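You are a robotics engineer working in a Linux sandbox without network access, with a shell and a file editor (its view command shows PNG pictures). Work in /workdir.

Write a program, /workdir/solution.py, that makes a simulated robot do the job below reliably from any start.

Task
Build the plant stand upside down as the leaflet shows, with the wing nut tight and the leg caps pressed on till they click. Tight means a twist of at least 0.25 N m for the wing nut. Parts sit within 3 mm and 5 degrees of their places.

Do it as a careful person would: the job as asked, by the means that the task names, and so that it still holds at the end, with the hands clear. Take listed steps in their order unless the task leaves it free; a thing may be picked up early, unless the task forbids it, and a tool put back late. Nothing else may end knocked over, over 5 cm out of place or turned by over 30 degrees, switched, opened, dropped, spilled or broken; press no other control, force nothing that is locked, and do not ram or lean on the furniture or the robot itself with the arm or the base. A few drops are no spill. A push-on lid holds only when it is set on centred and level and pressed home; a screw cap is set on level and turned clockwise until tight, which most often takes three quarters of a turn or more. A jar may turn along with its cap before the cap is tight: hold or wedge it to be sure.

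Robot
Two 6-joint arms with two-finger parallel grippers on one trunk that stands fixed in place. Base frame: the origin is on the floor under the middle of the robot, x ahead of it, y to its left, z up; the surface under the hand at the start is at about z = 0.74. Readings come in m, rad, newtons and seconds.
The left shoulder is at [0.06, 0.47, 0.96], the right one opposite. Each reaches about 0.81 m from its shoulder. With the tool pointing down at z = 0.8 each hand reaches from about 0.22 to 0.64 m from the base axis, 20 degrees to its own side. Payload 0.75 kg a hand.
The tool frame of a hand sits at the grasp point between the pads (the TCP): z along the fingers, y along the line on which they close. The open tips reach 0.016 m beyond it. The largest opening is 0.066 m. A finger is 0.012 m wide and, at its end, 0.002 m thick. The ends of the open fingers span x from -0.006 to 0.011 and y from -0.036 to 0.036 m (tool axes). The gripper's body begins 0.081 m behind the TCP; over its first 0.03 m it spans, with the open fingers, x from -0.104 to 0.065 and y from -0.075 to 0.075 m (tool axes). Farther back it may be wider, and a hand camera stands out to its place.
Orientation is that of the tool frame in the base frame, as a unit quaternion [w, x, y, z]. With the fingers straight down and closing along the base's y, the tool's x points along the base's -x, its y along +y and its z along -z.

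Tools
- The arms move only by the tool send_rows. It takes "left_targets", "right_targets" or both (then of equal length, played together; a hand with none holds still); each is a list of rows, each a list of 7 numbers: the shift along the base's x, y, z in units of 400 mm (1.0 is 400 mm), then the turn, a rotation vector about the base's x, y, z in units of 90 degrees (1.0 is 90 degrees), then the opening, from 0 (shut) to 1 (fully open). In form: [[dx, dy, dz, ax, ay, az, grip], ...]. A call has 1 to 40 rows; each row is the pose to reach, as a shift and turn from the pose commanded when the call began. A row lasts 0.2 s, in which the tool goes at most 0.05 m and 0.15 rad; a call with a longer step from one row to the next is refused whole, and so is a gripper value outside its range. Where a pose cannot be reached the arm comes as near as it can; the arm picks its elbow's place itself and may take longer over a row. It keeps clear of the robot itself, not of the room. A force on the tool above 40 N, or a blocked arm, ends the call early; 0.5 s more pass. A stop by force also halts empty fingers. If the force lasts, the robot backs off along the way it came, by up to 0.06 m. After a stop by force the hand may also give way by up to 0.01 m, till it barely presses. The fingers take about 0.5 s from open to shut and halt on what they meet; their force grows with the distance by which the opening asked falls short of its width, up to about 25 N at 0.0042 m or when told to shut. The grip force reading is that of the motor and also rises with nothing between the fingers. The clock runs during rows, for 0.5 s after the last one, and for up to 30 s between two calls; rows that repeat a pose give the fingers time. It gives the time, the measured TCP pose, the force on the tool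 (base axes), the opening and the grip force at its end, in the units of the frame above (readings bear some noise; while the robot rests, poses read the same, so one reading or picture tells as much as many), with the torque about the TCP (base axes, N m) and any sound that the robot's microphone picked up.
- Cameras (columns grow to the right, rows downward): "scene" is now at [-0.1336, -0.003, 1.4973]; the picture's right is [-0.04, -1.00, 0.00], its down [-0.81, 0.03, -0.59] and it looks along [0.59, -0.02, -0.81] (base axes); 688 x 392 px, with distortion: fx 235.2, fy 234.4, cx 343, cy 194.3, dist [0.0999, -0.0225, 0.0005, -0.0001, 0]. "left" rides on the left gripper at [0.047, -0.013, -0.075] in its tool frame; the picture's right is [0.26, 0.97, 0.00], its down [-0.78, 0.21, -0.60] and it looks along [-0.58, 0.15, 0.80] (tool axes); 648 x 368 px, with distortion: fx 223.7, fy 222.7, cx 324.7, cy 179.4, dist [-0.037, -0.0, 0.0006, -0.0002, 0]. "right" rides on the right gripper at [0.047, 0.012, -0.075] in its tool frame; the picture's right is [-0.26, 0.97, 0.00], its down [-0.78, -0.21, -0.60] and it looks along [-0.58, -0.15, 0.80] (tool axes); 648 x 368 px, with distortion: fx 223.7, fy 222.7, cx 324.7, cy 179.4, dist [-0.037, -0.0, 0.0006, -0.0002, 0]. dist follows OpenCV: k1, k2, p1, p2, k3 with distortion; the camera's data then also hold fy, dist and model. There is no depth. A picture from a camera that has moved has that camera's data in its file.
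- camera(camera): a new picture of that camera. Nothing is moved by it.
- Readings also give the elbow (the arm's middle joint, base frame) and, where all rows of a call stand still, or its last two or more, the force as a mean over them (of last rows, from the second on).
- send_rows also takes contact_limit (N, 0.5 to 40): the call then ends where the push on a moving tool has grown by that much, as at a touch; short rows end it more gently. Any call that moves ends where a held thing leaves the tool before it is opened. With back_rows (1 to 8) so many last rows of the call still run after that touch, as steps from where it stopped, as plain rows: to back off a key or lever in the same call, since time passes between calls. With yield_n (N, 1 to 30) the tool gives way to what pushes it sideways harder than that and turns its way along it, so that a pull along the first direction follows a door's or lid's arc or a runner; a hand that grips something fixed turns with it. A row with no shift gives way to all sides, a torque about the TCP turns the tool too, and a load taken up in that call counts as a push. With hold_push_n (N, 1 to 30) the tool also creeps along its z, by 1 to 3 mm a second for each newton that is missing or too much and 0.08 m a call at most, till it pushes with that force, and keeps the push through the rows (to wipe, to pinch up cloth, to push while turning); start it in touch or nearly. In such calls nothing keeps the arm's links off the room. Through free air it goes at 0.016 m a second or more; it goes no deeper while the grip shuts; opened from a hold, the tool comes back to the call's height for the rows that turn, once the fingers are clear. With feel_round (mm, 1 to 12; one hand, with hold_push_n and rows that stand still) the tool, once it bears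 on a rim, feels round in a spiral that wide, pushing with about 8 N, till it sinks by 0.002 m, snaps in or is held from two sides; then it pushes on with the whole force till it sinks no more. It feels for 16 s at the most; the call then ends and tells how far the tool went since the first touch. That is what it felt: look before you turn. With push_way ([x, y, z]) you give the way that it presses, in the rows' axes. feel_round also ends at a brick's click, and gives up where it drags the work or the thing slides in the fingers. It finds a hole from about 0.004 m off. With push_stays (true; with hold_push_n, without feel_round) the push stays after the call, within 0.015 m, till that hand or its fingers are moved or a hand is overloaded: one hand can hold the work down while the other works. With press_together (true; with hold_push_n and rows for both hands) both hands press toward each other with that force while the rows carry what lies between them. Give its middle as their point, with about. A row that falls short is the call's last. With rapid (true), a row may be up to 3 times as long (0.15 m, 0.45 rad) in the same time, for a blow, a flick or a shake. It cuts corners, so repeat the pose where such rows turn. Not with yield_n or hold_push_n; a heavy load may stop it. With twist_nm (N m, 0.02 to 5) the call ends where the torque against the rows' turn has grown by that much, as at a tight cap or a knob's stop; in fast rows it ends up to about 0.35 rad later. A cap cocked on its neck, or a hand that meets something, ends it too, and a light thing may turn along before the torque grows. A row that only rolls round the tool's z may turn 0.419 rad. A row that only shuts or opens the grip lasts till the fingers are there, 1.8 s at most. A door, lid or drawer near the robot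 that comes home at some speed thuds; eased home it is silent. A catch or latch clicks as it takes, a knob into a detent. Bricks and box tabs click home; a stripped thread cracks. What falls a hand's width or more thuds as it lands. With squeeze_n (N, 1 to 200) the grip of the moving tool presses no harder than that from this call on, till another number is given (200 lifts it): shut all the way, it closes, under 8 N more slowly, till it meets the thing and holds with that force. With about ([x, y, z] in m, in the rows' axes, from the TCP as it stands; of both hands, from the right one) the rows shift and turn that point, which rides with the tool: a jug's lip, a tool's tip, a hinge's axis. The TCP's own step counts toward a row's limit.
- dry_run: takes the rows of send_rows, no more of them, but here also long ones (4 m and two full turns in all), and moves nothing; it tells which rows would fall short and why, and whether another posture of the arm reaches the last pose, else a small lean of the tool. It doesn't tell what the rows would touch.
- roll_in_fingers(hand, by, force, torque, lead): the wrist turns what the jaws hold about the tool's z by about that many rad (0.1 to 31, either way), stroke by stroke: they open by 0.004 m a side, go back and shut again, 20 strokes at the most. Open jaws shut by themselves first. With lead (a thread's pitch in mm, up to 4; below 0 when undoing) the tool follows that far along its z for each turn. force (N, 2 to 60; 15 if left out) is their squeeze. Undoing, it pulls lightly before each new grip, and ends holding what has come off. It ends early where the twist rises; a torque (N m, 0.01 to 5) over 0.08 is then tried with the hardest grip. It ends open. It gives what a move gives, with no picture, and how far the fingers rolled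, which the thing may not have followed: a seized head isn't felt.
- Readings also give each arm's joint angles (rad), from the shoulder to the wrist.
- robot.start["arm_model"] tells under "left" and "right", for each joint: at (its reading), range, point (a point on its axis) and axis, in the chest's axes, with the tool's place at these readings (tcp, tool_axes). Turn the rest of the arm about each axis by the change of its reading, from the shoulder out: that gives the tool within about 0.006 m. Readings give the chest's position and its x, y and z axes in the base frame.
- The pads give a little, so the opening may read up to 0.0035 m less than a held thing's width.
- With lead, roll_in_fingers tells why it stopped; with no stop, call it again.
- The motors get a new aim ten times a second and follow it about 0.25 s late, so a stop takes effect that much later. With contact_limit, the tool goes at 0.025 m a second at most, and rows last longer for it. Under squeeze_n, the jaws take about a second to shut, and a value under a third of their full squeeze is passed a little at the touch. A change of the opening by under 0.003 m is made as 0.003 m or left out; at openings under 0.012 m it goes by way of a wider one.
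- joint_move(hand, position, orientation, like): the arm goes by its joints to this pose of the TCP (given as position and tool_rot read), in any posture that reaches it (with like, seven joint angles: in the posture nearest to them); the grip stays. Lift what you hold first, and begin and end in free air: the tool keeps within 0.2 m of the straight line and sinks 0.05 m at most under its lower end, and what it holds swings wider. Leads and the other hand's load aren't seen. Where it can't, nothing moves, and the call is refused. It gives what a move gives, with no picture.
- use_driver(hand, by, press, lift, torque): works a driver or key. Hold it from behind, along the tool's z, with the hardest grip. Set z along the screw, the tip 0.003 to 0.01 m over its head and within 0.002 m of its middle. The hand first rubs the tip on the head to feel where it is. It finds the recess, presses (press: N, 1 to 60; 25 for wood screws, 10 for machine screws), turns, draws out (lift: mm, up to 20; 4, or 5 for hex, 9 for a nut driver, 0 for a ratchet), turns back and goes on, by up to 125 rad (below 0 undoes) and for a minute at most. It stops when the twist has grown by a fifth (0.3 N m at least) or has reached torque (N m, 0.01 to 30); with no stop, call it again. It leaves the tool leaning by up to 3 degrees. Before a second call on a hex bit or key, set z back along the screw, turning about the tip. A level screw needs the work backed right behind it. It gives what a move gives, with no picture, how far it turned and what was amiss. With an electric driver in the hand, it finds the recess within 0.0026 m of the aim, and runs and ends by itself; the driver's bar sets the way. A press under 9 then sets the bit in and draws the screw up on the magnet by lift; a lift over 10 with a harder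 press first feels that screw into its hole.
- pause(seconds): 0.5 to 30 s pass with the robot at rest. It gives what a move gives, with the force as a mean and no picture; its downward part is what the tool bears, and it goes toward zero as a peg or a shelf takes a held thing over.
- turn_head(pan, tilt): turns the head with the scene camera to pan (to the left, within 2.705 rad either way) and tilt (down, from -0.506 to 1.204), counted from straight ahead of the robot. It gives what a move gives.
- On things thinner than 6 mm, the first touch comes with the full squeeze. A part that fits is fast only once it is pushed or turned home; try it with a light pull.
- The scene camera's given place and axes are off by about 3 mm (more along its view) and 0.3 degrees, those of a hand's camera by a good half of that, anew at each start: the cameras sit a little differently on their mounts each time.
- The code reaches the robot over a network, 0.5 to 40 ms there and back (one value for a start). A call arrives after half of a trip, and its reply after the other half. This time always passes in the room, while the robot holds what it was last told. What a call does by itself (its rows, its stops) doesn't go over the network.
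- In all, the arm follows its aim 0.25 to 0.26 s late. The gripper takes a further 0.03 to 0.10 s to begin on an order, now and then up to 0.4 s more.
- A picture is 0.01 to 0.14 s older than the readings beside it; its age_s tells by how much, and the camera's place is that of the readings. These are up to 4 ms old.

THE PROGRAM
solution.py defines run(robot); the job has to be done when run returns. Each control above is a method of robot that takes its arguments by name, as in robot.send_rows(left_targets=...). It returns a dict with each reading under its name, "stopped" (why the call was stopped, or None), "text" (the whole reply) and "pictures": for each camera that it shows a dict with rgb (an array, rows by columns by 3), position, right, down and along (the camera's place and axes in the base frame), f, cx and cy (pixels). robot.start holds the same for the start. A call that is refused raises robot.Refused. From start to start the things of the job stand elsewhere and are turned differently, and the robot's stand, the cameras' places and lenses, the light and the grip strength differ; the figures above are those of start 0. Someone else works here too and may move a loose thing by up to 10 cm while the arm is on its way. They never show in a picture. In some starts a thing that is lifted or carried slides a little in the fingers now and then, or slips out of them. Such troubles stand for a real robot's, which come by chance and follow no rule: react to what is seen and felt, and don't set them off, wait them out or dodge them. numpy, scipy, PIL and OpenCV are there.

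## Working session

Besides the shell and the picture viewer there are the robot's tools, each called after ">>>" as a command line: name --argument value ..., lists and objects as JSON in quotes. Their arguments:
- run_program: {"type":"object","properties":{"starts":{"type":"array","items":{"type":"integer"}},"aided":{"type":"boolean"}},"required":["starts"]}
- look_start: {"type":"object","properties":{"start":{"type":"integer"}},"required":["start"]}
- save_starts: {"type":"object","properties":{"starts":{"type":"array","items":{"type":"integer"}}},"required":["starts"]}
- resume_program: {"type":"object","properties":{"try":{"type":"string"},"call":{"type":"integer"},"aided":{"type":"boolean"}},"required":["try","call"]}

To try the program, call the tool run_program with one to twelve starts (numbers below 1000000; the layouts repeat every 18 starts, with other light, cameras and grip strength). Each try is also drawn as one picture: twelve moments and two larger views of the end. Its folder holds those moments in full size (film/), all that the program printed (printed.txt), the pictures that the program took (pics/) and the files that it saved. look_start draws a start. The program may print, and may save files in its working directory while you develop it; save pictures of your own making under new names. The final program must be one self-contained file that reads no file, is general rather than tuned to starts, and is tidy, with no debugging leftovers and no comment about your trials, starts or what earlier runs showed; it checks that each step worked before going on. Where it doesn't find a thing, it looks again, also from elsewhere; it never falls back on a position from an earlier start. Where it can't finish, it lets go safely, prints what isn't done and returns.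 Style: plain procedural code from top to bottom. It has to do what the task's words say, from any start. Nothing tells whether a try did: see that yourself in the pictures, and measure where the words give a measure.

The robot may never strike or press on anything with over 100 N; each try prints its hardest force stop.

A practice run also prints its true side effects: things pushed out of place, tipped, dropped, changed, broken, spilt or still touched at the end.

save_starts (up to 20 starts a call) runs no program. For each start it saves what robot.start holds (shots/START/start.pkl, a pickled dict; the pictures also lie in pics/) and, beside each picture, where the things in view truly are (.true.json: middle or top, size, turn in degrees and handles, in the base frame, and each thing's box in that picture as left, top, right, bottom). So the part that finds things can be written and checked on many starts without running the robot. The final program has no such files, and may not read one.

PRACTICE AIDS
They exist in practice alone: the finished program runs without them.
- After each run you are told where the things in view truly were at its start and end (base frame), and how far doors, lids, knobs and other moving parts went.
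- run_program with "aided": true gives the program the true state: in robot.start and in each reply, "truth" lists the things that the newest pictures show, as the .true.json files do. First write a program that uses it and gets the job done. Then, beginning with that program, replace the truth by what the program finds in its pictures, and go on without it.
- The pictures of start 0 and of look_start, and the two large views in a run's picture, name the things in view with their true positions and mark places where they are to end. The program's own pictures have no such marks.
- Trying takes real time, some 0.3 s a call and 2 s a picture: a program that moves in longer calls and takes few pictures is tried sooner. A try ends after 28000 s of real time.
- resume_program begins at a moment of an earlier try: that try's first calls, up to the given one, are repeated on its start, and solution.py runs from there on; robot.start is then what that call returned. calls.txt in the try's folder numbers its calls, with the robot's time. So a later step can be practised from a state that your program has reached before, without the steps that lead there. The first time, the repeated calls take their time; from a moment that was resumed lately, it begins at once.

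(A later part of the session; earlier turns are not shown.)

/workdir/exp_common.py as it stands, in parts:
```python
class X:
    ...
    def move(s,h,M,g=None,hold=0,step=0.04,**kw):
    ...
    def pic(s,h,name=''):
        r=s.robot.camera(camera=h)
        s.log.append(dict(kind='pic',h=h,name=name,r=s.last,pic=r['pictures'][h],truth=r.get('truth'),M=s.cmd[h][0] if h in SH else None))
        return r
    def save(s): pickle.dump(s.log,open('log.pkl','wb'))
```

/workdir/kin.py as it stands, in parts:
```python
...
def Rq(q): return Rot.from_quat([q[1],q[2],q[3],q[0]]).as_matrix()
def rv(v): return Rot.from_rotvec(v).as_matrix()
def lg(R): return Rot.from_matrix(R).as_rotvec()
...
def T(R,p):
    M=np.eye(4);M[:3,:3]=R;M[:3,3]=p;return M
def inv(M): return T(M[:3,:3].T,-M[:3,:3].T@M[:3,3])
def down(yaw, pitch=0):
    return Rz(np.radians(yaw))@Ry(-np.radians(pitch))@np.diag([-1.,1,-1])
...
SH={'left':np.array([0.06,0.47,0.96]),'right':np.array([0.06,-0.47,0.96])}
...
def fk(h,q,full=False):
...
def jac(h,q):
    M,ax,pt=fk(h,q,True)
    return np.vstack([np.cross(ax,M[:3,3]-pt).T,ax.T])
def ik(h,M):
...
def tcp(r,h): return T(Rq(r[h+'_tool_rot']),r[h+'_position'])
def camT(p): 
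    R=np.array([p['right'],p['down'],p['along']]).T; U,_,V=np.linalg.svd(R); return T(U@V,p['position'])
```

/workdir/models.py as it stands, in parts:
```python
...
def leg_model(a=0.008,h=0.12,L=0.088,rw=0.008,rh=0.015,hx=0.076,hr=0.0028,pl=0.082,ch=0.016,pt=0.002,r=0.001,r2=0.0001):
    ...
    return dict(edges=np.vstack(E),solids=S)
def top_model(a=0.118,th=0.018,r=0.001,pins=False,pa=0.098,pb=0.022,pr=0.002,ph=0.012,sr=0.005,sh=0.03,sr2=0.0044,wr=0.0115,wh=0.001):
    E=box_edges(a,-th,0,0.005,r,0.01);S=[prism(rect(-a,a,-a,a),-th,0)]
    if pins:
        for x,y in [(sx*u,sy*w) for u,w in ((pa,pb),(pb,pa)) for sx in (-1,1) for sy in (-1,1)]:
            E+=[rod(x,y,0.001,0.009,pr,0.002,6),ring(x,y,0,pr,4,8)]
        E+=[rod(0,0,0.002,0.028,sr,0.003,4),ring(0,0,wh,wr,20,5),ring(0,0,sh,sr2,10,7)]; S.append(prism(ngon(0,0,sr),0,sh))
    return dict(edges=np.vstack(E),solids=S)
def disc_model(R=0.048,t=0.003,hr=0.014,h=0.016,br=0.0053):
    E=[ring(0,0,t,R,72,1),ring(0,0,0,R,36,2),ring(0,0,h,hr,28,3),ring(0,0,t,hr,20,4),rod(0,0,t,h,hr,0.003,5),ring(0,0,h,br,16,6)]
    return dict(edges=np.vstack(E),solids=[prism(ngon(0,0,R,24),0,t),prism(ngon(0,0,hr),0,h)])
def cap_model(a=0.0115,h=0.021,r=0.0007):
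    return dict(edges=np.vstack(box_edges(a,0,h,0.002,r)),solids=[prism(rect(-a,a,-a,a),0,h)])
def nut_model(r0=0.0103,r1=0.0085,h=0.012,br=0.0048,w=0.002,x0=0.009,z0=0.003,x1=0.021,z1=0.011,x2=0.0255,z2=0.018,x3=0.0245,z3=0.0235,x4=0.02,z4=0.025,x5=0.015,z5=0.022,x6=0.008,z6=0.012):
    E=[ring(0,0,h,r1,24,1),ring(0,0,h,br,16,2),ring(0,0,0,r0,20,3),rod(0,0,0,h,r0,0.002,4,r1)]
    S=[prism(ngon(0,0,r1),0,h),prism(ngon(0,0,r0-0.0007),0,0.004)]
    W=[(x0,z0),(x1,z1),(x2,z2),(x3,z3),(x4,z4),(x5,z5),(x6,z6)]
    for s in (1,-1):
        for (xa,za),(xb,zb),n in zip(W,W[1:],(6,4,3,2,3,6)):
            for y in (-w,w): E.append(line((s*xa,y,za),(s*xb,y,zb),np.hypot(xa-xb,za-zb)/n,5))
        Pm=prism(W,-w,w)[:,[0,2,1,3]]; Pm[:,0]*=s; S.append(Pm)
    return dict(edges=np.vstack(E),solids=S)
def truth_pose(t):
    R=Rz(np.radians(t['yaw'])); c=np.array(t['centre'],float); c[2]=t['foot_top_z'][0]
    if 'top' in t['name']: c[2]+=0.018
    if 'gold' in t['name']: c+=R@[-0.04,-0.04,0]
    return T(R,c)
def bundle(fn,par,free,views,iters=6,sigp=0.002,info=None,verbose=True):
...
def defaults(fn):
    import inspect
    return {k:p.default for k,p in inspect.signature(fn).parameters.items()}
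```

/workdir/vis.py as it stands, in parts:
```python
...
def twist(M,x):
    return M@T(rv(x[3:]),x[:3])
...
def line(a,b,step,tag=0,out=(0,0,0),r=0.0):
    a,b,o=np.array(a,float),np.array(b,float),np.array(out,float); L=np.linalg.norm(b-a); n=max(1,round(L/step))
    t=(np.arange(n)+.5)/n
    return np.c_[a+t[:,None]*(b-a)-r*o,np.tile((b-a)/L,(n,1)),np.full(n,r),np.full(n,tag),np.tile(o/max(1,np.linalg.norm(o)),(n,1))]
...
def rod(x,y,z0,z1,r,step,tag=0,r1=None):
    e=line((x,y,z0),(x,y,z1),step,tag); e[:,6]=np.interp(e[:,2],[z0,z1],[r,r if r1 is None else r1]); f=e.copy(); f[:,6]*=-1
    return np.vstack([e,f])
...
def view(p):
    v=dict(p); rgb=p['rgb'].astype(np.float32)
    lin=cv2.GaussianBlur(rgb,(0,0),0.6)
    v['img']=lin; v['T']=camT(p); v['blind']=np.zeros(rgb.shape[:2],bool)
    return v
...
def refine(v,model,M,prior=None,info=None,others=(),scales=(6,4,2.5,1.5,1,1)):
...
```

View /workdir/v/a.png

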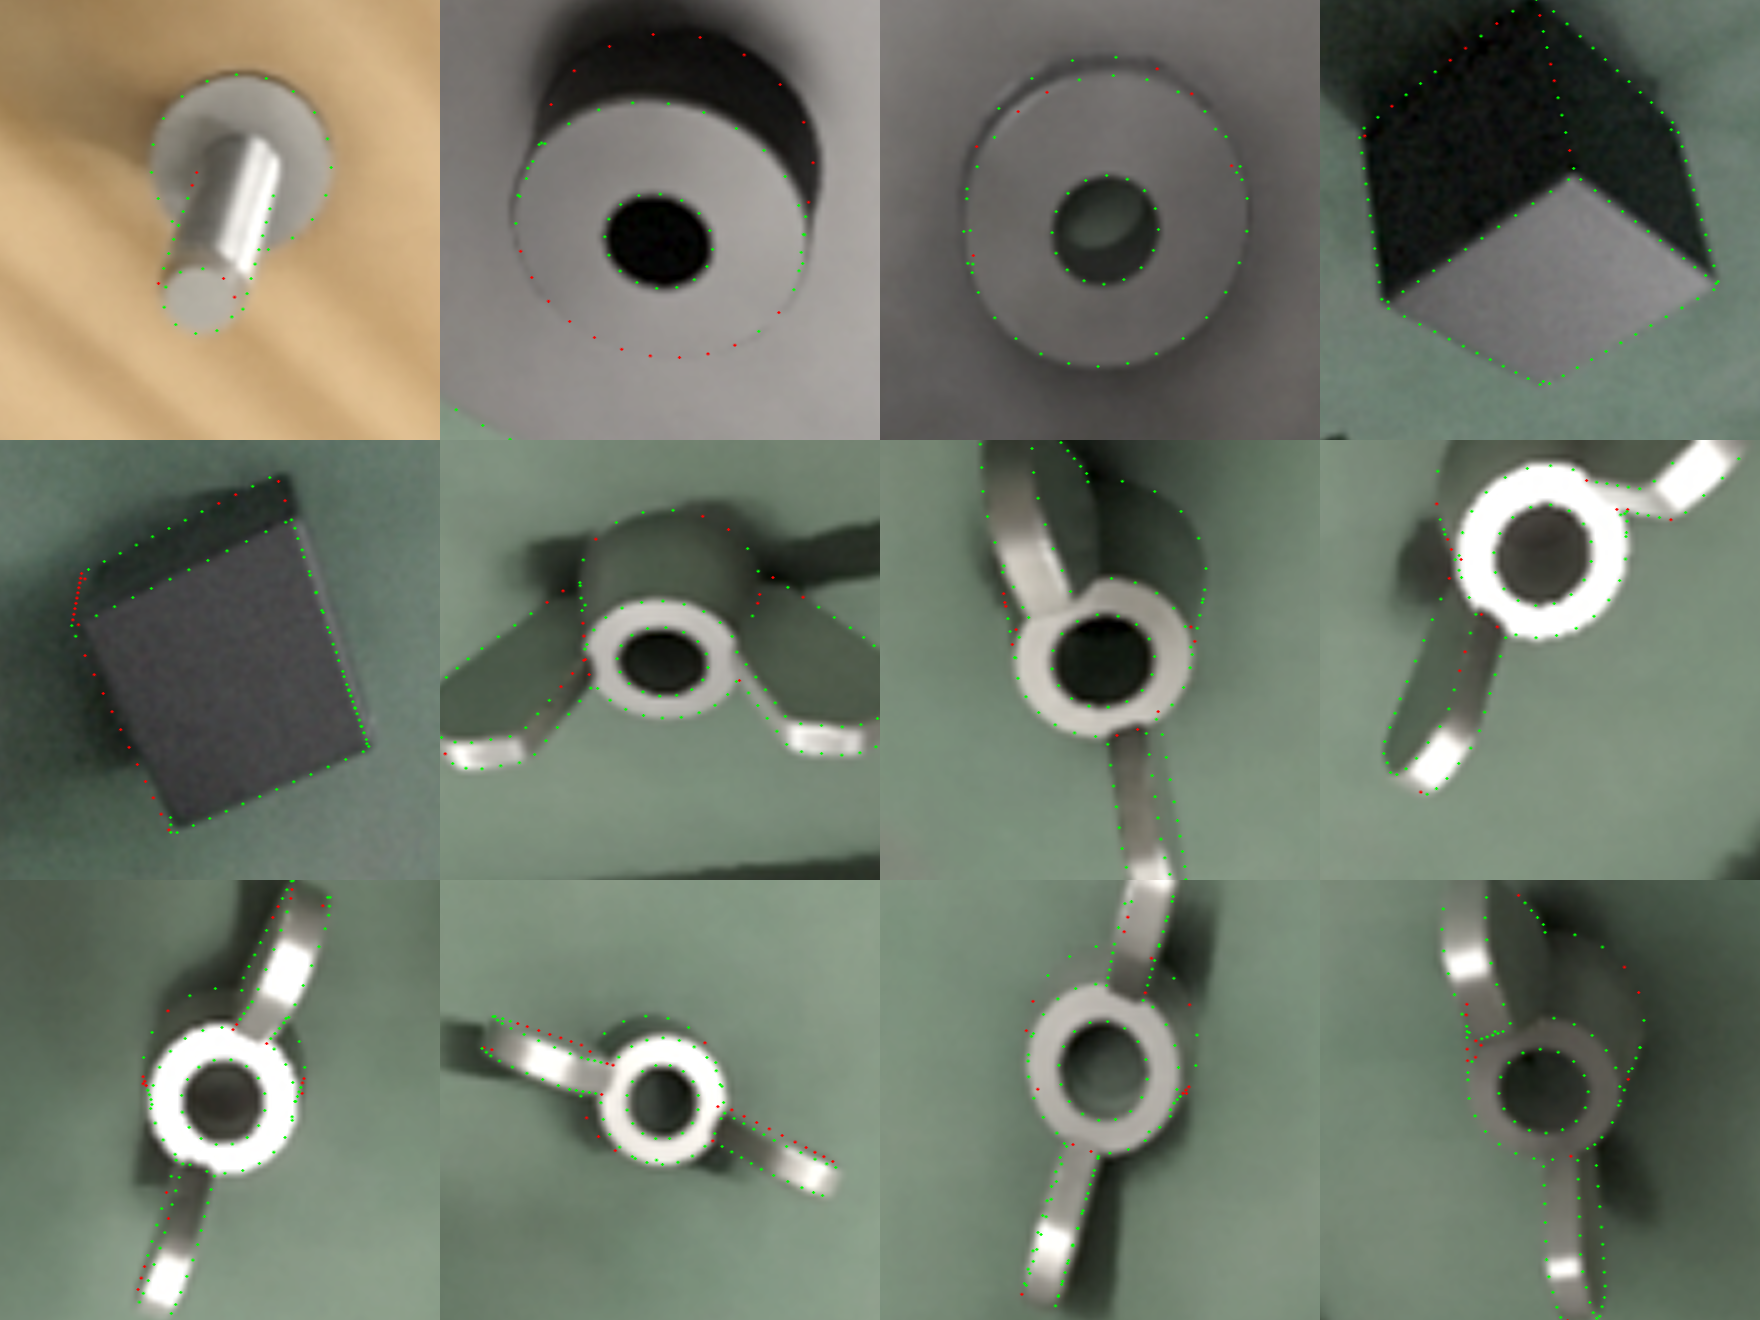

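```bash
cd /workdir; python3 - <<'EOF'
s=open('models.py').read()
s=s.replace("th=0.018,r=0.001,pins=False,pa=0.098,pb=0.022,pr=0.002,ph=0.012,sr=0.005,sh=0.03,sr2=0.0044,wr=0.0115,wh=0.001","th=0.02,r=0.002,pins=False,pa=0.097,pb=0.021,pr=0.0024,ph=0.012,sr=0.0049,sh=0.028,sr2=0.004,wr=0.011,wh=0.0003")
s=s.replace("rod(0,0,0.002,0.028,sr","rod(0,0,0.002,0.026,sr").replace("c[2]+=0.018","c[2]+=0.02")
s=s.replace("hr=0.014,h=0.016,br=0.0053","hr=0.0145,h=0.0157,br=0.0055").replace("h=0.021,r=0.0007","h=0.0207,r=0.0002")
s=s.replace("r0=0.0103,r1=0.0085,h=0.012,br=0.0048,w=0.002,x0=0.009,z0=0.003,x1=0.021,z1=0.011,x2=0.0255,z2=0.018,x3=0.0245,z3=0.0235,x4=0.02,z4=0.025,x5=0.015,z5=0.022","r0=0.0104,r1=0.0086,h=0.012,br=0.005,w=0.002,x0=0.0112,z0=0.001,x1=0.0213,z1=0.0112,x2=0.0255,z2=0.0165,x3=0.0238,z3=0.023,x4=0.0205,z4=0.0246,x5=0.0143,z5=0.0235")
open('models.py','w').write(s)
EOF
cat > t5.py <<'EOF'
from models import *
from scipy.optimize import least_squares
np.set_printoptions(precision=1,suppress=True,linewidth=200)
D=pickle.load(open('d1.pkl','rb'))
for d in D: d['v']=view(d['e']['pic']); d['v']['blind']=d['blind']
tops=[d for d in D if d['e']['name']=='top' and d['good']>0.8]
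p=bundle(top_model,{**defaults(top_model),'pins':True},['r','pa','pb','sh'],tops,8)
for d in tops: d['O'][2,3]=0.76; d['H']=d['f']['H']
legs=[d for d in D if d['e']['name']=='leg' and d['good']>0.6]
for d in legs: d['M'],f=refine(d['v'],leg_model(),d['M']); d['H']=f['H']
for d in D: d.pop('v'); d.pop('f',0)
pickle.dump(tops+legs,open('d2.pkl','wb'))
EOF
python3 t5.py
cat > t6.py <<'EOF'
from models import *
from scipy.optimize import least_squares
np.set_printoptions(precision=1,suppress=True,linewidth=200)
D=pickle.load(open('d2.pkl','rb'))
def gtorque(h,q):
    M,ax,pt=fk(h,q,True); e,w=pt[2],pt[3]
    ms=[(0.8,(SH[h]+e)/2,1),(0.55,(e+w)/2,2),(0.75,w+0.09*M[:3,2],5)]
    return np.array([sum(np.dot(ax[j],np.cross(c-pt[j],[0,0,-9.81*m])) for m,c,k in ms if k>=j) for j in range(6)])
for s in (8,6):
  for h in SH:
    V=[d for d in D if d['s']==s and d['e']['h']==h]
    for d in V:
        e=d['e']; Tr=tcp(e['r'],h); d['X']=inv(Tr)@camT(e['pic']); d['q']=ik(h,Tr); d['tau']=gtorque(h,d['q'])
    X=V[0]['X']
    for d in V:
        e=d['e']; d['q']=ik(h,camT(e['pic'])@inv(X))
    def res(x,raw=False,mode=0):
        out=[]
        for d in V:
            q=d['q']+x[:6]+x[18:24]*d['tau']
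            C=T(rv(x[27:30]),x[24:27])@fk(h,q)@twist(X,x[6:12])
            o=x[12:15] if d['e']['name']=='top' else x[15:18]
            O=twist(d['O'],np.r_[o[0],o[1],0,0,0,o[2]])
            Tm=O@inv(d['M'])@inv(twist(X,x[6:12])); Tp=C@inv(twist(X,x[6:12]))
            e=np.r_[Tm[:3,3]-Tp[:3,3],lg(Tm[:3,:3]@Tp[:3,:3].T)]
            out.append(e if raw else e/np.r_[[0.0007]*3,[0.004]*3])
        if raw: return np.array(out)
        return np.r_[np.ravel(out),x/np.r_[[0.1]*6,[0.002]*3,[0.004]*3,0.0004,0.0004,0.005,0.0004,0.0004,0.005,[0.02 if mode>0 else 1e-6]*6,[0.005 if mode>1 else 1e-6]*6]]
    for mode in (0,1,2):
        x=least_squares(lambda x:res(x,False,mode),np.zeros(30),loss='soft_l1',x_scale='jac').x
        e=res(x,True)
        print(s,h,'off',x[:6]*1000,'cam',x[6:12]*1000,'sag',x[18:24]*1000,'base',x[24:]*1000,'\n   rms',np.sqrt((e**2).mean(0))*1000)
    if s==8 and h=='left':
        for d,r in zip(V,e): print(d['e']['name'],np.round(d['q'],2).tolist(),r*1000,np.linalg.solve(jac(h,d['q']),r)*1000)
EOF
python3 t6.py
```

```text
[0.9 0.3] {'r': '3.16+-0.32', 'pa': '97.11+-0.05', 'pb': '21.02+-0.02', 'sh': '27.78+-0.10'}
8 left off [-4.1 -1.5 -2.6 -0.7  0.4 90.5] cam [-0.4  0.4 -2.   4.4  2.2  1.8] sag [ 0. -0. -0. -0.  0.  0.] base [ 0. -0.  0.  0.  0. -0.] 
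   rms [0.8 0.8 0.9 5.6 4.6 1.1]
8 left off [-4.2 -4.7 29.4 -0.6  3.2 90.4] cam [-0.4  0.2 -1.7  4.6  2.3  1.9] sag [ -0.    0.6 -12.   -2.1  14.1   0. ] base [ 0. -0.  0.  0.  0. -0.] 
   rms [0.8 0.6 0.7 6.2 4.8 1.3]
8 left off [ -7.  -19.2  39.6  -0.1  -0.   89.5] cam [-0.5 -0.7 -1.   3.8  2.6  2.1] sag [ -0.    1.3 -12.1   8.7  14.7   0. ] base [-0.8  1.5  0.2  2.6  3.6  0.4] 
   rms [0.8 0.7 0.7 5.4 4.2 1.1]
top [-1.28, 0.48, 1.41, 0.42, 1.27, -1.94] [-2.  -0.7 -0.1  2.5 -7.2 -1.1] [-7.4  1.   0.8  7.8  2.1 -8.6]
top [-1.36, 0.4, 1.4, 0.5, 1.29, -1.52] [ 0.1 -0.4  1.3  3.4  5.3 -0.9] [ 1.7  2.2 -9.6 -6.3  8.7  9.1]
top [-1.05, 0.46, 1.23, 0.09, 1.39, -1.18] [ 2.5 -0.1  1.6  1.9 13.4  1.8] [  8.6  10.4 -23.2 -11.6  20.2  10.1]
top [-0.97, 0.28, 1.57, 0.1, 1.14, -0.67] [-0.2  0.7 -0.6 -3.1 -0.2 -0.8] [ 1.2 -3.4  7.3 -1.8 -6.9  1.9]
top [-1.01, 0.25, 1.77, 0.19, 0.83, -0.41] [ 0.2  0.9 -0.1 -8.4  3.3 -2. ] [  5.4  -4.9   8.  -10.8 -10.   10.9]
top [-0.98, 0.75, 0.9, 0.06, 1.55, 0.1] [ 0.2  0.  -0.   1.7  1.8 -0.2] [ 0.5  2.9 -5.2 -0.5  4.6  1. ]
top [-0.83, 0.18, 1.86, -0.11, 0.74, 0.24] [-0.6  0.2 -0.  -1.4 -5.6  0.3] [-2.5 -3.8  6.6  5.  -8.  -4.6]
top [-0.95, 0.84, 0.7, -0.01, 1.66, 0.29] [-0.3  1.  -0.5 -5.1 -0.7 -0.3] [  1.5 -13.   25.9  -2.3 -17.5   1.9]
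top [-0.81, 0.84, 0.78, -0.03, 1.52, 0.54] [ 0.2  0.5 -0.1  1.2  2.9 -0.3] [ 1.4  2.3 -4.  -1.3  4.7  1.6]
top [-0.89, 0.45, 1.28, 0.01, 1.39, 0.65] [ 0.1 -0.4 -0.5  2.6  2.  -1.7] [-0.5  4.1 -4.8  0.1  4.   1.2]
top [-0.79, 0.37, 1.45, -0.17, 1.2, 0.86] [ 0.5 -0.6  0.5  7.4  2.9 -0.3] [ -1.5   6.6 -12.9   4.4  13.1  -4.4]
top [-0.66, 0.38, 1.57, -0.4, 1.03, 1.34] [ 0.2 -1.4  1.  14.2  0.4  1.5] [ -6.9   5.5 -16.3  18.2  13.6 -21.6]
top [-0.45, 0.48, 1.29, -0.44, 1.4, 1.4] [-0.1 -0.3  2.1  6.6 -0.1  1.5] [ -3.   -0.2  -8.4   6.7   7.9 -10. ]
top [-0.64, 0.48, 1.15, -0.24, 1.42, 1.43] [-1.   0.6  0.5  0.4 -3.7  0.8] [-1.3 -7.   9.5  2.5 -5.6 -1. ]
leg [-0.66, 0.52, 1.32, 0.03, 1.54, -2.73] [-0.7 -0.3 -0.4  3.4  0.2 -2.2] [-2.7  0.8  0.7  2.4  0.9 -1. ]
leg [-0.59, 0.52, 1.36, -0.04, 1.67, -2.64] [ 0.1 -0.2  0.   1.6 -0.5  0.5] [-0.7  0.9 -1.5  0.9  1.  -1.8]
leg [-0.87, 0.5, 1.46, 0.22, 1.53, -2.54] [ 0.  -1.6  0.2  2.3  0.7  1.3] [-2.3  5.3 -9.2 -0.4  6.7 -2.3]
leg [-0.65, 0.15, 1.88, -0.02, 1.15, -2.33] [ 0.5 -0.  -0.6  1.   2.6 -0.7] [ 1.1  3.7 -2.7 -0.8  1.8  2.2]
leg [-0.72, 0.3, 1.68, 0.15, 1.27, -1.92] [ 0.9  0.7 -0.2 -6.5  5.2  0.7] [ 6.6  0.6 -1.  -8.  -1.2  9.1]
leg [-0.59, 0.33, 1.49, -0.0, 1.62, -0.59] [-0.2 -0.5 -0.5  3.3 -2.5  0.2] [-2.9  0.5  1.   3.1 -1.7 -4. ]
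leg [-0.7, 0.18, 1.91, 0.11, 1.16, -0.11] [-0.1  0.4 -0.2 -9.9 -5.2 -1.3] [  2.9  -7.    9.6  -3.4 -13.4   4.7]
leg [-0.63, 0.11, 2.0, 0.06, 1.02, 1.1] [ 0.4  0.3 -0.4 -9.3 -1.6 -0.7] [ 5.2 -3.   5.5 -7.4 -9.8  9.2]
leg [-0.62, 0.42, 1.5, -0.01, 1.39, 2.2] [-0.3 -0.  -0.  -1.6 -2.3  1.6] [-0.3 -2.6  4.  -0.3 -4.2 -1.7]
leg [-0.48, 0.56, 1.27, -0.11, 1.65, 2.91] [-0.1  0.5  0.  -1.2 -0.7  0.7] [ 1.2 -2.   3.1 -0.5 -2.2  1. ]
8 right off [ 12.2   1.8   2.7 -26.1 -10.2  17.2] cam [-0.7  1.7 -0.6  2.9  0.1  0.3] sag [0. 0. 0. 0. 0. 0.] base [-0. -0. -0.  0. -0. -0.] 
   rms [ 0.8  2.   1.  10.6  5.9  1.6]
8 right off [ 12.3  -0.5   1.9 -26.1  -9.6  17.2] cam [-0.7  1.4 -0.3  2.7  0.1  0.3] sag [-0.   0.2  0.3  6.   2.9  0. ] base [-0. -0. -0.  0. -0. -0.] 
   rms [ 0.8  2.   1.  10.6  6.   1.5]
8 right off [ 10.3  -3.4  -0.3 -25.9  -3.1  16.8] cam [-0.8  2.9 -1.8  4.4  0.4  0.5] sag [ 0.   0.5 -0.9 -3.6 -2.4  0. ] base [-0.3  0.1 -4.8 -0.3 -1.  -0.1] 
   rms [ 0.8  2.1  1.  10.6  5.5  1.7]
6 left off [ -5.5  -3.1   4.7   2.6 -13.3 -51.4] cam [-0.1  0.4 -0.4  2.5  0.1  0. ] sag [0. 0. 0. 0. 0. 0.] base [-0.  0. -0. -0. -0.  0.] 
   rms [0.7 0.8 1.  5.  4.3 1.9]
6 left off [ -5.5 -15.6  26.3   2.7  -9.8 -51.2] cam [-0.1 -0.4  0.5  0.9 -0.1 -0.1] sag [ 0.   1.9 -8.  15.7 16.6  0. ] base [-0.  0. -0. -0. -0.  0.] 
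   rms [0.8 0.8 0.8 4.6 3.9 1.6]
6 left off [ -2.2  -7.7  19.1  -0.8  -7.3 -48.3] cam [-0.2  0.4 -0.   1.9 -0.6 -0.5] sag [-0.   1.2 -8.4  6.4 16.  -0. ] base [ 0.5  4.3 -2.7  3.5 -2.6 -0. ] 
   rms [0.7 0.7 0.6 4.9 3.7 1.6]
6 right off [ 0.6  4.5 -4.7 -5.   5.8 33.5] cam [-0.9  1.6  3.   3.8  0.   0.3] sag [-0. -0. -0. -0.  0. -0.] base [ 0.  0. -0. -0.  0.  0.] 
   rms [0.9 1.1 0.7 5.4 4.7 2.4]
6 right off [ 0.6  5.7 -1.4 -4.8  5.7 33.6] cam [-0.9  1.7  2.9  3.6 -0.   0.2] sag [-0.  -0.1 -1.4 -4.8  7.4 -0. ] base [ 0.  0. -0. -0.  0.  0.] 
   rms [0.9 1.1 0.6 5.5 4.9 2.3]
6 right off [  2.7 -11.4  13.   -4.1   9.2  35.8] cam [-0.9  3.1  1.1  3.9  0.2  0.4] sag [-0.   1.2 -4.2 -4.   0.3  0. ] base [ 2.6 -0.2 -5.  -1.1 -0.4  1.1] 
   rms [0.9 1.  0.6 5.3 4.6 2.5]
```

```bash
cd /workdir; cat >> t6.py <<'EOF'
EOF
python3 - <<'EOF'
s=open('/workdir/t6.py').read()
s=s.replace("for mode in (0,1,2):","for mode in (0,):")
a=s.index("    if s==8 and h=='left':")
s=s[:a]+'''    L=pickle.load(open(f'runs/004_start{s}/log.pkl','rb')); mv=[l for l in L if l['kind']=='move' and l['h']==h]
    rows=[]
    for d,r in zip(V,e):
        k=[i for i,l in enumerate(mv) if np.allclose(l['M'],d['e']['M'])][0]
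        dq=ik(h,mv[k]['M'])-ik(h,mv[k-1]['M']); J=jac(h,d['q']); W=np.diag(1/np.r_[[0.0004]*3,[0.002]*3]**2)
        b=np.linalg.solve(J.T@W@J+np.diag(1/np.array([0.002,0.002,0.002,0.01,0.01,0.01])**2),J.T@W@r)
        rows.append(np.r_[b*1000,np.sign(dq),d['tau'],(ik(h,mv[k]['M'])-d['q'])*1000])
    rows=np.array(rows)
    for j in (3,4):
        o=np.argsort(rows[:,12+j])
        print(' j',j,' '.join(f"{rows[i,12+j]:.2f}{'+' if rows[i,6+j]>0 else '-'}:{rows[i,j]:.0f}" for i in o))
    print(' corr with dir',[round(np.mean(rows[:,j]*rows[:,6+j]),1) for j in range(6)],'rms',rows[:,:6].std(0))
    print(' cmd-read: lag',[round(np.polyfit(rows[:,6+j],rows[:,18+j],1)[0],1) for j in range(6)],'mean',[round(np.polyfit(rows[:,6+j],rows[:,18+j],1)[1],1) for j in range(6)])
'''
open('/workdir/t6b.py','w').write(s)
EOF
python3 t6b.py | sed 's/np.float64//g'
```

```text
8 left off [-4.1 -1.5 -2.6 -0.7  0.4 90.5] cam [-0.4  0.4 -2.   4.4  2.2  1.8] sag [ 0. -0. -0. -0.  0.  0.] base [ 0. -0.  0.  0.  0. -0.] 
   rms [0.8 0.8 0.9 5.6 4.6 1.1]
 j 3 -0.30+:-7 -0.25+:2 -0.13+:-1 -0.08+:-6 -0.08+:-9 -0.06+:-2 -0.06-:-9 -0.06+:-2 -0.04-:-1 -0.03-:-5 -0.02+:2 -0.01+:-0 0.00-:3 0.01+:-2 0.01-:0 0.01-:-0 0.02-:-1 0.02-:1 0.04-:3 0.07-:1 0.10-:3 0.16+:3 0.21-:13 0.27-:7
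 j 4 -0.27+:-0 -0.23-:1 -0.22+:-1 -0.19+:-2 -0.15+:1 -0.11+:-2 -0.07-:-6 -0.07+:-0 -0.04+:-2 -0.04+:1 -0.03+:3 -0.03-:2 -0.02-:1 -0.00-:1 0.01-:-5 0.01+:3 0.01-:1 0.04+:6 0.06+:1 0.08-:5 0.08-:5 0.10-:-0 0.19-:-1 0.23-:-0
 corr with dir [(-0.6), (0.3), (0.4), (-1.6), (0.1), (0.4)] rms [2.8 1.5 2.5 4.8 2.8 5.1]
 cmd-read: lag [(1.6), (14.0), (6.0), (-0.4), (0.9), (-2.2)] mean [(-4.0), (-11.1), (8.0), (3.7), (-22.1), (-3.0)]
8 right off [ 12.2   1.8   2.7 -26.1 -10.2  17.2] cam [-0.7  1.7 -0.6  2.9  0.1  0.3] sag [0. 0. 0. 0. 0. 0.] base [-0. -0. -0.  0. -0. -0.] 
   rms [ 0.8  2.   1.  10.6  5.9  1.6]
 j 3 -0.25+:0 -0.21+:-2 -0.15+:8 -0.08+:11 -0.05+:-11 -0.04-:3 -0.04+:1 -0.00+:-8 -0.00+:-14 0.01-:-3 0.01-:-5 0.02-:-18 0.02+:-2 0.04-:2 0.04-:9 0.05+:3 0.06+:-9 0.08-:6 0.09+:4 0.10-:4 0.11-:1 0.20-:-7 0.21-:2 0.26-:-6
 j 4 -0.11-:-1 -0.11+:-4 -0.09+:0 -0.05+:1 -0.04-:5 -0.02-:-1 -0.02+:2 -0.00+:3 0.01-:-1 0.01+:2 0.04-:4 0.04-:1 0.04-:-3 0.05-:2 0.07-:1 0.08-:0 0.09-:-1 0.09-:-4 0.10+:11 0.12-:-0 0.12+:-1 0.13+:7 0.25-:-12 0.29-:-3
 corr with dir [(-0.6), (0.5), (1.2), (-0.3), (1.5), (1.1)] rms [4.7 1.9 4.1 7.2 4.3 5.3]
 cmd-read: lag [(4.7), (16.4), (5.7), (3.9), (5.7), (9.2)] mean [(2.0), (-12.9), (6.0), (-8.4), (-9.8), (1.2)]
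6 left off [ -5.5  -3.1   4.7   2.6 -13.3 -51.4] cam [-0.1  0.4 -0.4  2.5  0.1  0. ] sag [0. 0. 0. 0. 0. 0.] base [-0.  0. -0. -0. -0.  0.] 
   rms [0.7 0.8 1.  5.  4.3 1.9]
 j 3 -0.30+:-2 -0.25+:5 -0.10+:-1 -0.09+:0 -0.07+:-0 -0.07+:-3 -0.06-:-2 -0.04+:-2 -0.04-:1 -0.04-:0 -0.01+:-2 -0.00+:2 0.00+:-2 0.01-:3 0.02-:-2 0.02-:-1 0.03-:2 0.03-:0 0.05-:0 0.09-:-0 0.09-:2 0.16+:9 0.20-:4 0.27-:5
 j 4 -0.26+:-1 -0.23-:-1 -0.22+:0 -0.20+:-3 -0.17-:-3 -0.10+:-0 -0.09+:-2 -0.08-:-10 -0.04+:-1 -0.04+:2 -0.02-:3 -0.01+:1 -0.01-:0 -0.00-:1 0.01-:-0 0.01+:5 0.02-:0 0.03+:5 0.08+:3 0.09-:2 0.09-:0 0.10-:3 0.18-:-3 0.23-:-1
 corr with dir [(0.3), (0.1), (0.3), (-0.3), (0.7), (0.2)] rms [2.1 2.1 2.1 2.8 3.  2.9]
 cmd-read: lag [(2.3), (12.6), (8.1), (-0.5), (3.5), (0.7)] mean [(1.5), (-11.7), (11.2), (5.8), (-21.5), (1.7)]
6 right off [ 0.6  4.5 -4.7 -5.   5.8 33.5] cam [-0.9  1.6  3.   3.8  0.   0.3] sag [-0. -0. -0. -0.  0. -0.] base [ 0.  0. -0. -0.  0.  0.] 
   rms [0.9 1.1 0.7 5.4 4.7 2.4]
 j 3 -0.21+:0 -0.19+:4 -0.12+:-2 -0.11+:3 -0.07+:-7 -0.05+:5 -0.05-:5 -0.05-:-0 -0.00-:2 -0.00+:-3 -0.00-:0 0.00+:-1 0.04+:-4 0.05-:2 0.07+:-4 0.07+:-3 0.07-:1 0.08+:-1 0.09-:4 0.09-:-1 0.10-:3 0.11-:1 0.14-:1 0.21-:-2
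 j 4 -0.20+:-2 -0.18+:1 -0.11+:-7 -0.08+:-3 -0.07-:-0 -0.02+:-1 -0.01+:0 -0.00+:4 0.00+:1 0.01+:3 0.01+:1 0.02+:-5 0.03-:-3 0.04-:2 0.04-:1 0.05-:2 0.05-:2 0.05+:-2 0.09-:-5 0.10+:-1 0.10-:4 0.11-:4 0.13+:1 0.24-:-3
 corr with dir [(-0.8), (-0.4), (-0.2), (-1.1), (-0.5), (-0.4)] rms [2.4 1.8 2.5 3.1 2.9 2.8]
 cmd-read: lag [(4.4), (18.6), (9.4), (3.5), (2.2), (4.1)] mean [(1.5), (-11.1), (0.6), (-2.7), (-12.7), (2.9)]
```

```bash
cd /workdir; cat > e5.py <<'EOF'
def run(robot):
    x=X(robot); h='right'
    np.set_printoptions(precision=1,suppress=True,linewidth=200)
    x.move('left',T(down(0),[0.35,0.5,1.0]))
    P=np.array([0.43,-0.16,0.80]); R=down(30)
    x.move(h,T(R,P+[0,0,0.1]),0); x.move(h,T(R,P),0,hold=3)
    def show(n,r):
        print(n,(np.array(r[h+'_position'])-P)*1000,'rot',np.degrees(lg(Rq(r[h+'_tool_rot'])@R.T)),'F',r.get(h+'_mean force',r[h+'_ft_force']),r[h+'_wrist_torque'],r['stopped'],round(r['time'],1))
    show('start',x.last)
    for dz in (-10,-20,-25,-30,-35,-40,-50,-60,-40,-30,-20,-10,0):
        r=x.move(h,T(R,P+[0,0,dz/1000]),hold=3); show(dz,r)
        if r['stopped']: break
    def raw(n,rows,**kw):
        r=robot.send_rows(right_targets=[[0,0,z/400,0,0,0,0] for z in rows],**kw); show(n,r)
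        if kw: print('   ',[l for l in r['text'].split('\n') if not l.startswith(('left','right_','chest','head'))],[k for k in r if k not in x.last])
        return r
    raw('contact',[-5,-10,-15,-20,-25,-30,-35,-40,-45,-50],contact_limit=4)
    raw('zero',[0,0,0]); raw('up10',[10,10,10]); raw('up10',[10,10,10]); raw('up10',[10,10,10])
    raw('down',[-10,-20,-20]);
    raw('push',[0]*15,hold_push_n=8); raw('zero',[0,0,0])
    raw('push',[0]*15,hold_push_n=25); raw('zero',[0,0,0]); raw('up10',[10,10,10]); raw('up10',[10,10,10]); raw('up10',[10,10,10]); raw('up10',[10,10,10])
    r=robot.joint_move(hand=h,position=list(P+[0,0,0.05]),orientation=[float(v) for v in np.roll(Rot.from_matrix(R).as_quat(),1)]); show('jm',r)
    raw('zero',[0,0,0]); raw('down50',[-25,-50,-50,-50])
    r=robot.dry_run(right_targets=[[0.2,0,0,0,0,0,0],[0.6,0,0,0,0,0,0]]); print(r)
    r=robot.dry_run(right_targets=[[0.0,0,0,0,0,0,0]]); print(r)
EOF
cat kin.py exp_common.py e5.py > solution.py
```

```text
(no output)
```

>>> run_program --starts '[0]' --aided true

```text
start 0: the program ran to its end; ended at 47 s after 30 calls; force stops 1, the hardest at 47 N; side effects: none; picture: runs/007_start0/film.png
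truly, at the start (base frame, m): oak top middle [0.486, -0.124, 0.764], turned 17.0 degrees; short gold leg middle [0.348, 0.148, 0.8], turned -111.0 degrees; short gold leg middle [0.325, -0.562, 0.8], turned 140.0 degrees; short gold leg middle [0.499, -0.385, 0.8], turned -90.0 degrees; short gold leg middle [0.495, 0.159, 0.8], turned -159.0 degrees; clamp disc middle [0.326, 0.296, 0.748], turned 9.0 degrees; leg cap middle [0.295, -0.368, 0.75], turned -114.0 degrees; leg cap middle [0.266, -0.261, 0.75], turned -3.0 degrees; leg cap middle [0.315, -0.306, 0.75], turned 44.0 degrees; leg cap middle [0.626, -0.364, 0.75], turned 89.0 degrees; wing nut middle [0.502, 0.375, 0.753], turned -33.0 degrees
truly, at the end (base frame, m): oak top middle [0.486, -0.124, 0.764], turned 17.0 degrees; short gold leg middle [0.348, 0.148, 0.8], turned -111.0 degrees; short gold leg middle [0.325, -0.562, 0.8], turned 140.0 degrees; short gold leg middle [0.499, -0.385, 0.8], turned -90.0 degrees; short gold leg middle [0.495, 0.159, 0.8], turned -159.0 degrees; clamp disc middle [0.326, 0.296, 0.748], turned 9.0 degrees; leg cap middle [0.295, -0.368, 0.75], turned -114.0 degrees; leg cap middle [0.266, -0.261, 0.75], turned -3.0 degrees; leg cap middle [0.315, -0.306, 0.75], turned 44.0 degrees; leg cap middle [0.626, -0.364, 0.75], turned 89.0 degrees; wing nut middle [0.502, 0.375, 0.753], turned -33.0 degrees; leaflet middle [0.769, -0.086, 0.873], turned -91.0 degrees
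'name': 'leg cap', 'centre': [0.266, -0.261, 0.75], 'size': [0.023, 0.023, 0.021], 'yaw': -3.0, 'tilt': 0, 'foot_top_z': [0.74, 0.761]}, {'name': 'leg cap', 'centre': [0.315, -0.306, 0.75], 'size': [0.023, 0.023, 0.021], 'yaw': 44.0, 'tilt': 0, 'foot_top_z': [0.74, 0.761]}, {'name': 'leg cap', 'centre': [0.626, -0.364, 0.75], 'size': [0.023, 0.023, 0.021], 'yaw': 89.0, 'tilt': 0, 'foot_top_z': [0.74, 0.761]}, {'name': 'wing nut', 'centre': [0.502, 0.375, 0.753], 'size': [0.051, 0.021, 0.025], 'yaw': -33.0, 'tilt': 0, 'foot_top_z': [0.74, 0.765]}, {'name': 'leaflet', 'centre': [0.769, -0.086, 0.873], 'size': [0.42, 0.193, 0.265], 'yaw': -91.0, 'tilt': 0, 'foot_top_z': [0.74, 1.005]}], 'pictures': {}}
{'stopped': None, 'text': 'every row is in reach', 'every row is in reach': '', 'truth': [{'name': 'oak top', 'centre': [0.486, -0.124, 0.764], 'size': [0.236, 0.236, 0.048], 'yaw': 17.0, 'tilt': 0, 'foot_top_z': [0.74, 0.788]}, {'name': 'short gold leg', 'centre': [0.348, 0.148, 0.8], 'size': [0.096, 0.096, 0.12], 'yaw': -111.0, 'tilt': 0, 'foot_top_z': [0.74, 0.86]}, {'name': 'short gold leg', 'centre': [0.325, -0.562, 0.8], 'size': [0.096, 0.096, 0.12], 'yaw': 140.0, 'tilt': 0, 'foot_top_z': [0.74, 0.86]}, {'name': 'short gold leg', 'centre': [0.499, -0.385, 0.8], 'size': [0.096, 0.096, 0.12], 'yaw': -90.0, 'tilt': 0, 'foot_top_z': [0.74, 0.86]}, {'name': 'short gold leg', 'centre': [0.495, 0.159, 0.8], 'size': [0.096, 0.096, 0.12], 'yaw': -159.0, 'tilt': 0, 'foot_top_z': [0.74, 0.86]}, {'name': 'clamp disc', 'centre': [0.326, 0.296, 0.748], 'size': [0.096, 0.096, 0.016], 'yaw': 9.0, 'tilt': 0, 'foot_top_z': [0.74, 0.756]}, {'name': 'leg cap', 'centre': [0.295, -0.368, 0.75], 'size': [0.023, 0.023, 0.021], 'yaw': -114.0, 'tilt': 0, 'foot_top_z': [0.74, 0.761]}, {'name': 'leg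 cap', 'centre': [0.266, -0.261, 0.75], 'size': [0.023, 0.023, 0.021], 'yaw': -3.0, 'tilt': 0, 'foot_top_z': [0.74, 0.761]}, {'name': 'leg cap', 'centre': [0.315, -0.306, 0.75], 'size': [0.023, 0.023, 0.021], 'yaw': 44.0, 'tilt': 0, 'foot_top_z': [0.74, 0.761]}, {'name': 'leg cap', 'centre': [0.626, -0.364, 0.75], 'size': [0.023, 0.023, 0.021], 'yaw': 89.0, 'tilt': 0, 'foot_top_z': [0.74, 0.761]}, {'name': 'wing nut', 'centre': [0.502, 0.375, 0.753], 'size': [0.051, 0.021, 0.025], 'yaw': -33.0, 'tilt': 0, 'foot_top_z': [0.74, 0.765]}, {'name': 'leaflet', 'centre': [0.769, -0.086, 0.873], 'size': [0.42, 0.193, 0.265], 'yaw': -91.0, 'tilt': 0, 'foot_top_z': [0.74, 1.005]}], 'pictures': {}}
```

```bash
cd /workdir; cut -c1-900 runs/007_start0/printed.txt | head -22
```

```text
start [ 1.3 -2.1  4.8] rot [ 0.4 -0.5 -0.1] F [1.02, 1.1, 1.52] [-0.08, 0.1, 0.02] None 13.3
-10 [ 1.1 -2.6 -5.2] rot [ 0.4 -0.5 -0.1] F [1.42, 1.24, 1.87] [-0.1, 0.09, 0.03] None 14.7
-20 [  0.1  -3.3 -15.6] rot [ 0.3 -0.4 -0.1] F [1.15, 0.91, 1.7] [-0.17, 0.08, 0.01] None 16.0
-25 [  0.1  -3.4 -21. ] rot [ 0.3 -0.3 -0.1] F [0.37, 0.54, 1.71] [-0.14, 0.12, -0.02] None 17.4
-30 [  0.4  -3.2 -23.5] rot [ 0.3 -0.4 -0.1] F [-0.72, -1.71, 8.58] [-0.19, 0.15, 0.02] None 18.7
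-35 [  0.6  -3.2 -23.5] rot [ 0.4 -0.5 -0.1] F [-6.19, -6.44, 15.92] [-0.22, 0.23, 0.02] None 20.0
-40 [  0.7  -3.2 -23.6] rot [ 0.4 -0.5 -0.1] F [-8.69, -9.23, 25.3] [-0.36, 0.5, 0.02] None 21.4
STOP stopped in row 3 (right hand): the force on the tool passed its limit at 47 N (the readings are from after the stop); the commanded pose is now the measured one
-50 [  1.7  -3.7 -23.5] rot [ 0.5 -0.6 -0.1] F [-14.25, -14.84, 33.18] [0.0, -0.03, 0.03] stopped in row 3 (right hand): the force on the tool passed its limit at 47 N (the readings are from after the stop); the commanded pose is now the measured one 22.4
contact [  2.2  -2.7 -23.5] rot [ 0.7 -0.8 -0.1] F [-0.8, -0.5, -0.3] [0.08, -0.11, -0.02] stopped in row 3 (right hand): the force on the tool changed by as much as was asked; the commanded pose now lies on the row's line, as far along as the tool got 23.6
    ['time: 23.6', "right joints allow a turn about the tool's z of: [2.793, -3.142]", 'stops so far: 1, the hardest at 47 N', "stopped in row 3 (right hand): the force on the tool changed by as much as was asked; the commanded pose now lies on the row's line, as far along as the tool got"] []
zero [  2.   -2.7 -23.5] rot [ 0.7 -0.8 -0.1] F [1.16, 0.78, 0.07] [-0.01, 0.03, 0.01] None 24.8
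up10 [ -0.6  -5.2 -23.5] rot [ 0.   0.  -0.1] F [3.38, 2.61, -2.6] [0.07, -0.07, 0.03] None 25.9
up10 [ -2.4  -6.5 -15.3] rot [-0.3  0.4 -0.1] F [1.23, 0.64, -2.96] [0.09, -0.1, 0.0] None 27.0
up10 [-3.1 -6.6 -5.8] rot [-0.4  0.6 -0.1] F [0.12, -0.25, -2.94] [0.06, -0.12, 0.02] None 28.1
down [ 2.4 -2.3 -5.5] rot [ 0.9 -1.2 -0.1] F [0.3, 0.7, 1.4] [-0.11, 0.11, -0.02] None 29.3
push [  4.6  -0.6 -23.6] rot [ 1.2 -1.6 -0.1] F [-1.48, -1.46, 7.34] [0.02, -0.03, 0.02] None 32.8
    ['time: 32.8', "right joints allow a turn about the tool's z of: [2.793, -3.142]", 'stops so far: 1, the hardest at 47 N'] []
zero [  4.6  -0.6 -23.6] rot [ 1.2 -1.6 -0.1] F [-2.45, -1.58, 7.65] [0.02, -0.03, 0.03] None 34.0
push [  7.3   1.3 -23.5] rot [ 1.9 -2.2 -0.1] F [-8.75, -7.26, 24.15] [-0.29, 0.39, 0.01] None 37.5
    ['time: 37.5', "right joints allow a turn about the tool's z of: [2.793, -3.142]", 'stops so far: 1, the hardest at 47 N'] []
zero [  7.3   1.3 -23.5] rot [ 1.9 -2.3 -0.1] F [-10.04, -8.68, 28.4] [-0.25, 0.37, -0.01] None 38.6
```

```bash
cd /workdir; cat > e6.py <<'EOF'
def run(robot):
    x=X(robot); rng=np.random.default_rng(0)
    x.move('left',T(down(-20),[0.45,0.2,0.97])); x.move('right',T(down(60,40),[0.40,-0.12,1.0]))
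    for yaw in (-20,-110,-200,-290+360):
        x.move('left',T(down(yaw),[0.42,0.13,0.93]),hold=2); x.pic('right','other')
    x.move('right',T(down(0),[0.35,-0.5,1.0]))
    for h,p in (('left',[0.42,0.03,0.88]),('right',[0.5,-0.12,0.88])):
        x.move(h,T(down(20),np.array(p)*[0.9,1,1]+[0,SH[h][1]*0.1,0.08])); M=T(down(20),p); x.move(h,M); q0=ik(h,M); d=np.zeros(6)
        for k in range(160):
            d=0.9*d+rng.normal(0,1,6)*np.array([6,14,10,7,9,7])*0.001
            x.move(h,fk(h,q0+d),hold=1); x.log[-1]['name']='walk'
            if k%8==0: x.pic(h,'walk')
        x.move(h,T(down(0),[0.35,SH[h][1],1.0]))
    x.save()
EOF
cat kin.py exp_common.py e6.py > solution.py
cat > plot.py <<'EOF'
import cv2,numpy as np
def scatter(series,xr,yr,title='',W=330,H=280,grid=None):
    im=np.full((H,W,3),255,np.uint8)
    f=lambda x,y:(int((x-xr[0])/(xr[1]-xr[0])*W),int(H-(y-yr[0])/(yr[1]-yr[0])*H))
    g=grid or (10,10)
    for x in np.arange(np.ceil(xr[0]/g[0])*g[0],xr[1],g[0]): cv2.line(im,f(x,yr[0]),f(x,yr[1]),(0,0,0) if abs(x)<1e-9 else (220,220,220))
    for y in np.arange(np.ceil(yr[0]/g[1])*g[1],yr[1],g[1]): cv2.line(im,f(xr[0],y),f(xr[1],y),(0,0,0) if abs(y)<1e-9 else (220,220,220))
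    for (xs,ys),c in zip(series,[(255,0,0),(0,0,255),(0,150,0),(0,140,255)]):
        for x,y in zip(xs,ys): cv2.circle(im,f(x,y),2,c,-1)
    cv2.putText(im,title,(4,14),0,0.5,(0,0,0)); cv2.rectangle(im,(0,0),(W-1,H-1),(0,0,0)); return im
EOF
```

```text
(no output)
```

>>> run_program --starts '[8,13]' --aided true

```text
start 8: the program ran to its end; ended at 365 s after 383 calls; force stops 0; side effects: none; picture: runs/008_start8/film.png
truly, at the start (base frame, m): oak top middle [0.4, 0.032, 0.764], turned -86.0 degrees; short gold leg middle [0.37, 0.254, 0.8], turned 33.0 degrees; short gold leg middle [0.414, -0.216, 0.8], turned -101.0 degrees; short gold leg middle [0.572, -0.235, 0.8], turned 123.0 degrees; short gold leg middle [0.528, 0.258, 0.8], turned -126.0 degrees; clamp disc middle [0.377, 0.47, 0.748], turned -121.0 degrees; leg cap middle [0.301, -0.179, 0.75], turned 169.0 degrees; leg cap middle [0.328, -0.321, 0.75], turned -158.0 degrees; leg cap middle [0.423, -0.348, 0.75], turned 67.0 degrees; leg cap middle [0.302, -0.46, 0.75], turned -63.0 degrees; wing nut middle [0.509, 0.378, 0.753], turned -30.0 degrees; leaflet middle [0.758, 0.002, 0.873], turned -93.0 degrees
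truly, at the end (base frame, m): oak top middle [0.468, 0.027, 0.764], turned -86.0 degrees; short gold leg middle [0.37, 0.254, 0.8], turned 33.0 degrees; short gold leg middle [0.414, -0.216, 0.8], turned -101.0 degrees; short gold leg middle [0.572, -0.235, 0.8], turned 123.0 degrees; short gold leg middle [0.528, 0.258, 0.8], turned -126.0 degrees; clamp disc middle [0.377, 0.47, 0.748], turned -121.0 degrees; leg cap middle [0.301, -0.179, 0.75], turned 169.0 degrees; leg cap middle [0.328, -0.321, 0.75], turned -158.0 degrees; leg cap middle [0.423, -0.348, 0.75], turned 67.0 degrees; leg cap middle [0.302, -0.46, 0.75], turned -63.0 degrees; wing nut middle [0.509, 0.378, 0.753], turned -30.0 degrees

start 13: the program ran to its end; ended at 351 s after 383 calls; force stops 0; side effects: none; picture: runs/008_start13/film.png
truly, at the start (base frame, m): oak top middle [0.42, 0.034, 0.764], turned -99.0 degrees; short gold leg middle [0.351, 0.256, 0.8], turned 3.0 degrees; short gold leg middle [0.323, -0.213, 0.8], turned -148.0 degrees; short gold leg middle [0.52, -0.265, 0.8], turned 1.0 degrees; short gold leg middle [0.508, 0.306, 0.8], turned 2.0 degrees; clamp disc middle [0.433, 0.454, 0.748], turned 172.0 degrees; leg cap middle [0.418, -0.284, 0.75], turned 84.0 degrees; leg cap middle [0.441, -0.357, 0.75], turned 120.0 degrees; leg cap middle [0.344, -0.375, 0.75], turned -123.0 degrees; leg cap middle [0.284, -0.436, 0.75], turned 7.0 degrees; wing nut middle [0.656, 0.329, 0.753], turned 149.0 degrees
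truly, at the end (base frame, m): oak top middle [0.42, 0.034, 0.764], turned -99.0 degrees; short gold leg middle [0.351, 0.256, 0.8], turned 3.0 degrees; short gold leg middle [0.323, -0.213, 0.8], turned -148.0 degrees; short gold leg middle [0.512, -0.353, 0.8], turned 6.0 degrees; short gold leg middle [0.508, 0.306, 0.8], turned 2.0 degrees; clamp disc middle [0.433, 0.454, 0.748], turned 172.0 degrees; leg cap middle [0.418, -0.284, 0.75], turned 84.0 degrees; leg cap middle [0.441, -0.357, 0.75], turned 120.0 degrees; leg cap middle [0.344, -0.375, 0.75], turned -123.0 degrees; leg cap middle [0.284, -0.436, 0.75], turned 7.0 degrees; wing nut middle [0.656, 0.329, 0.753], turned 149.0 degrees
```

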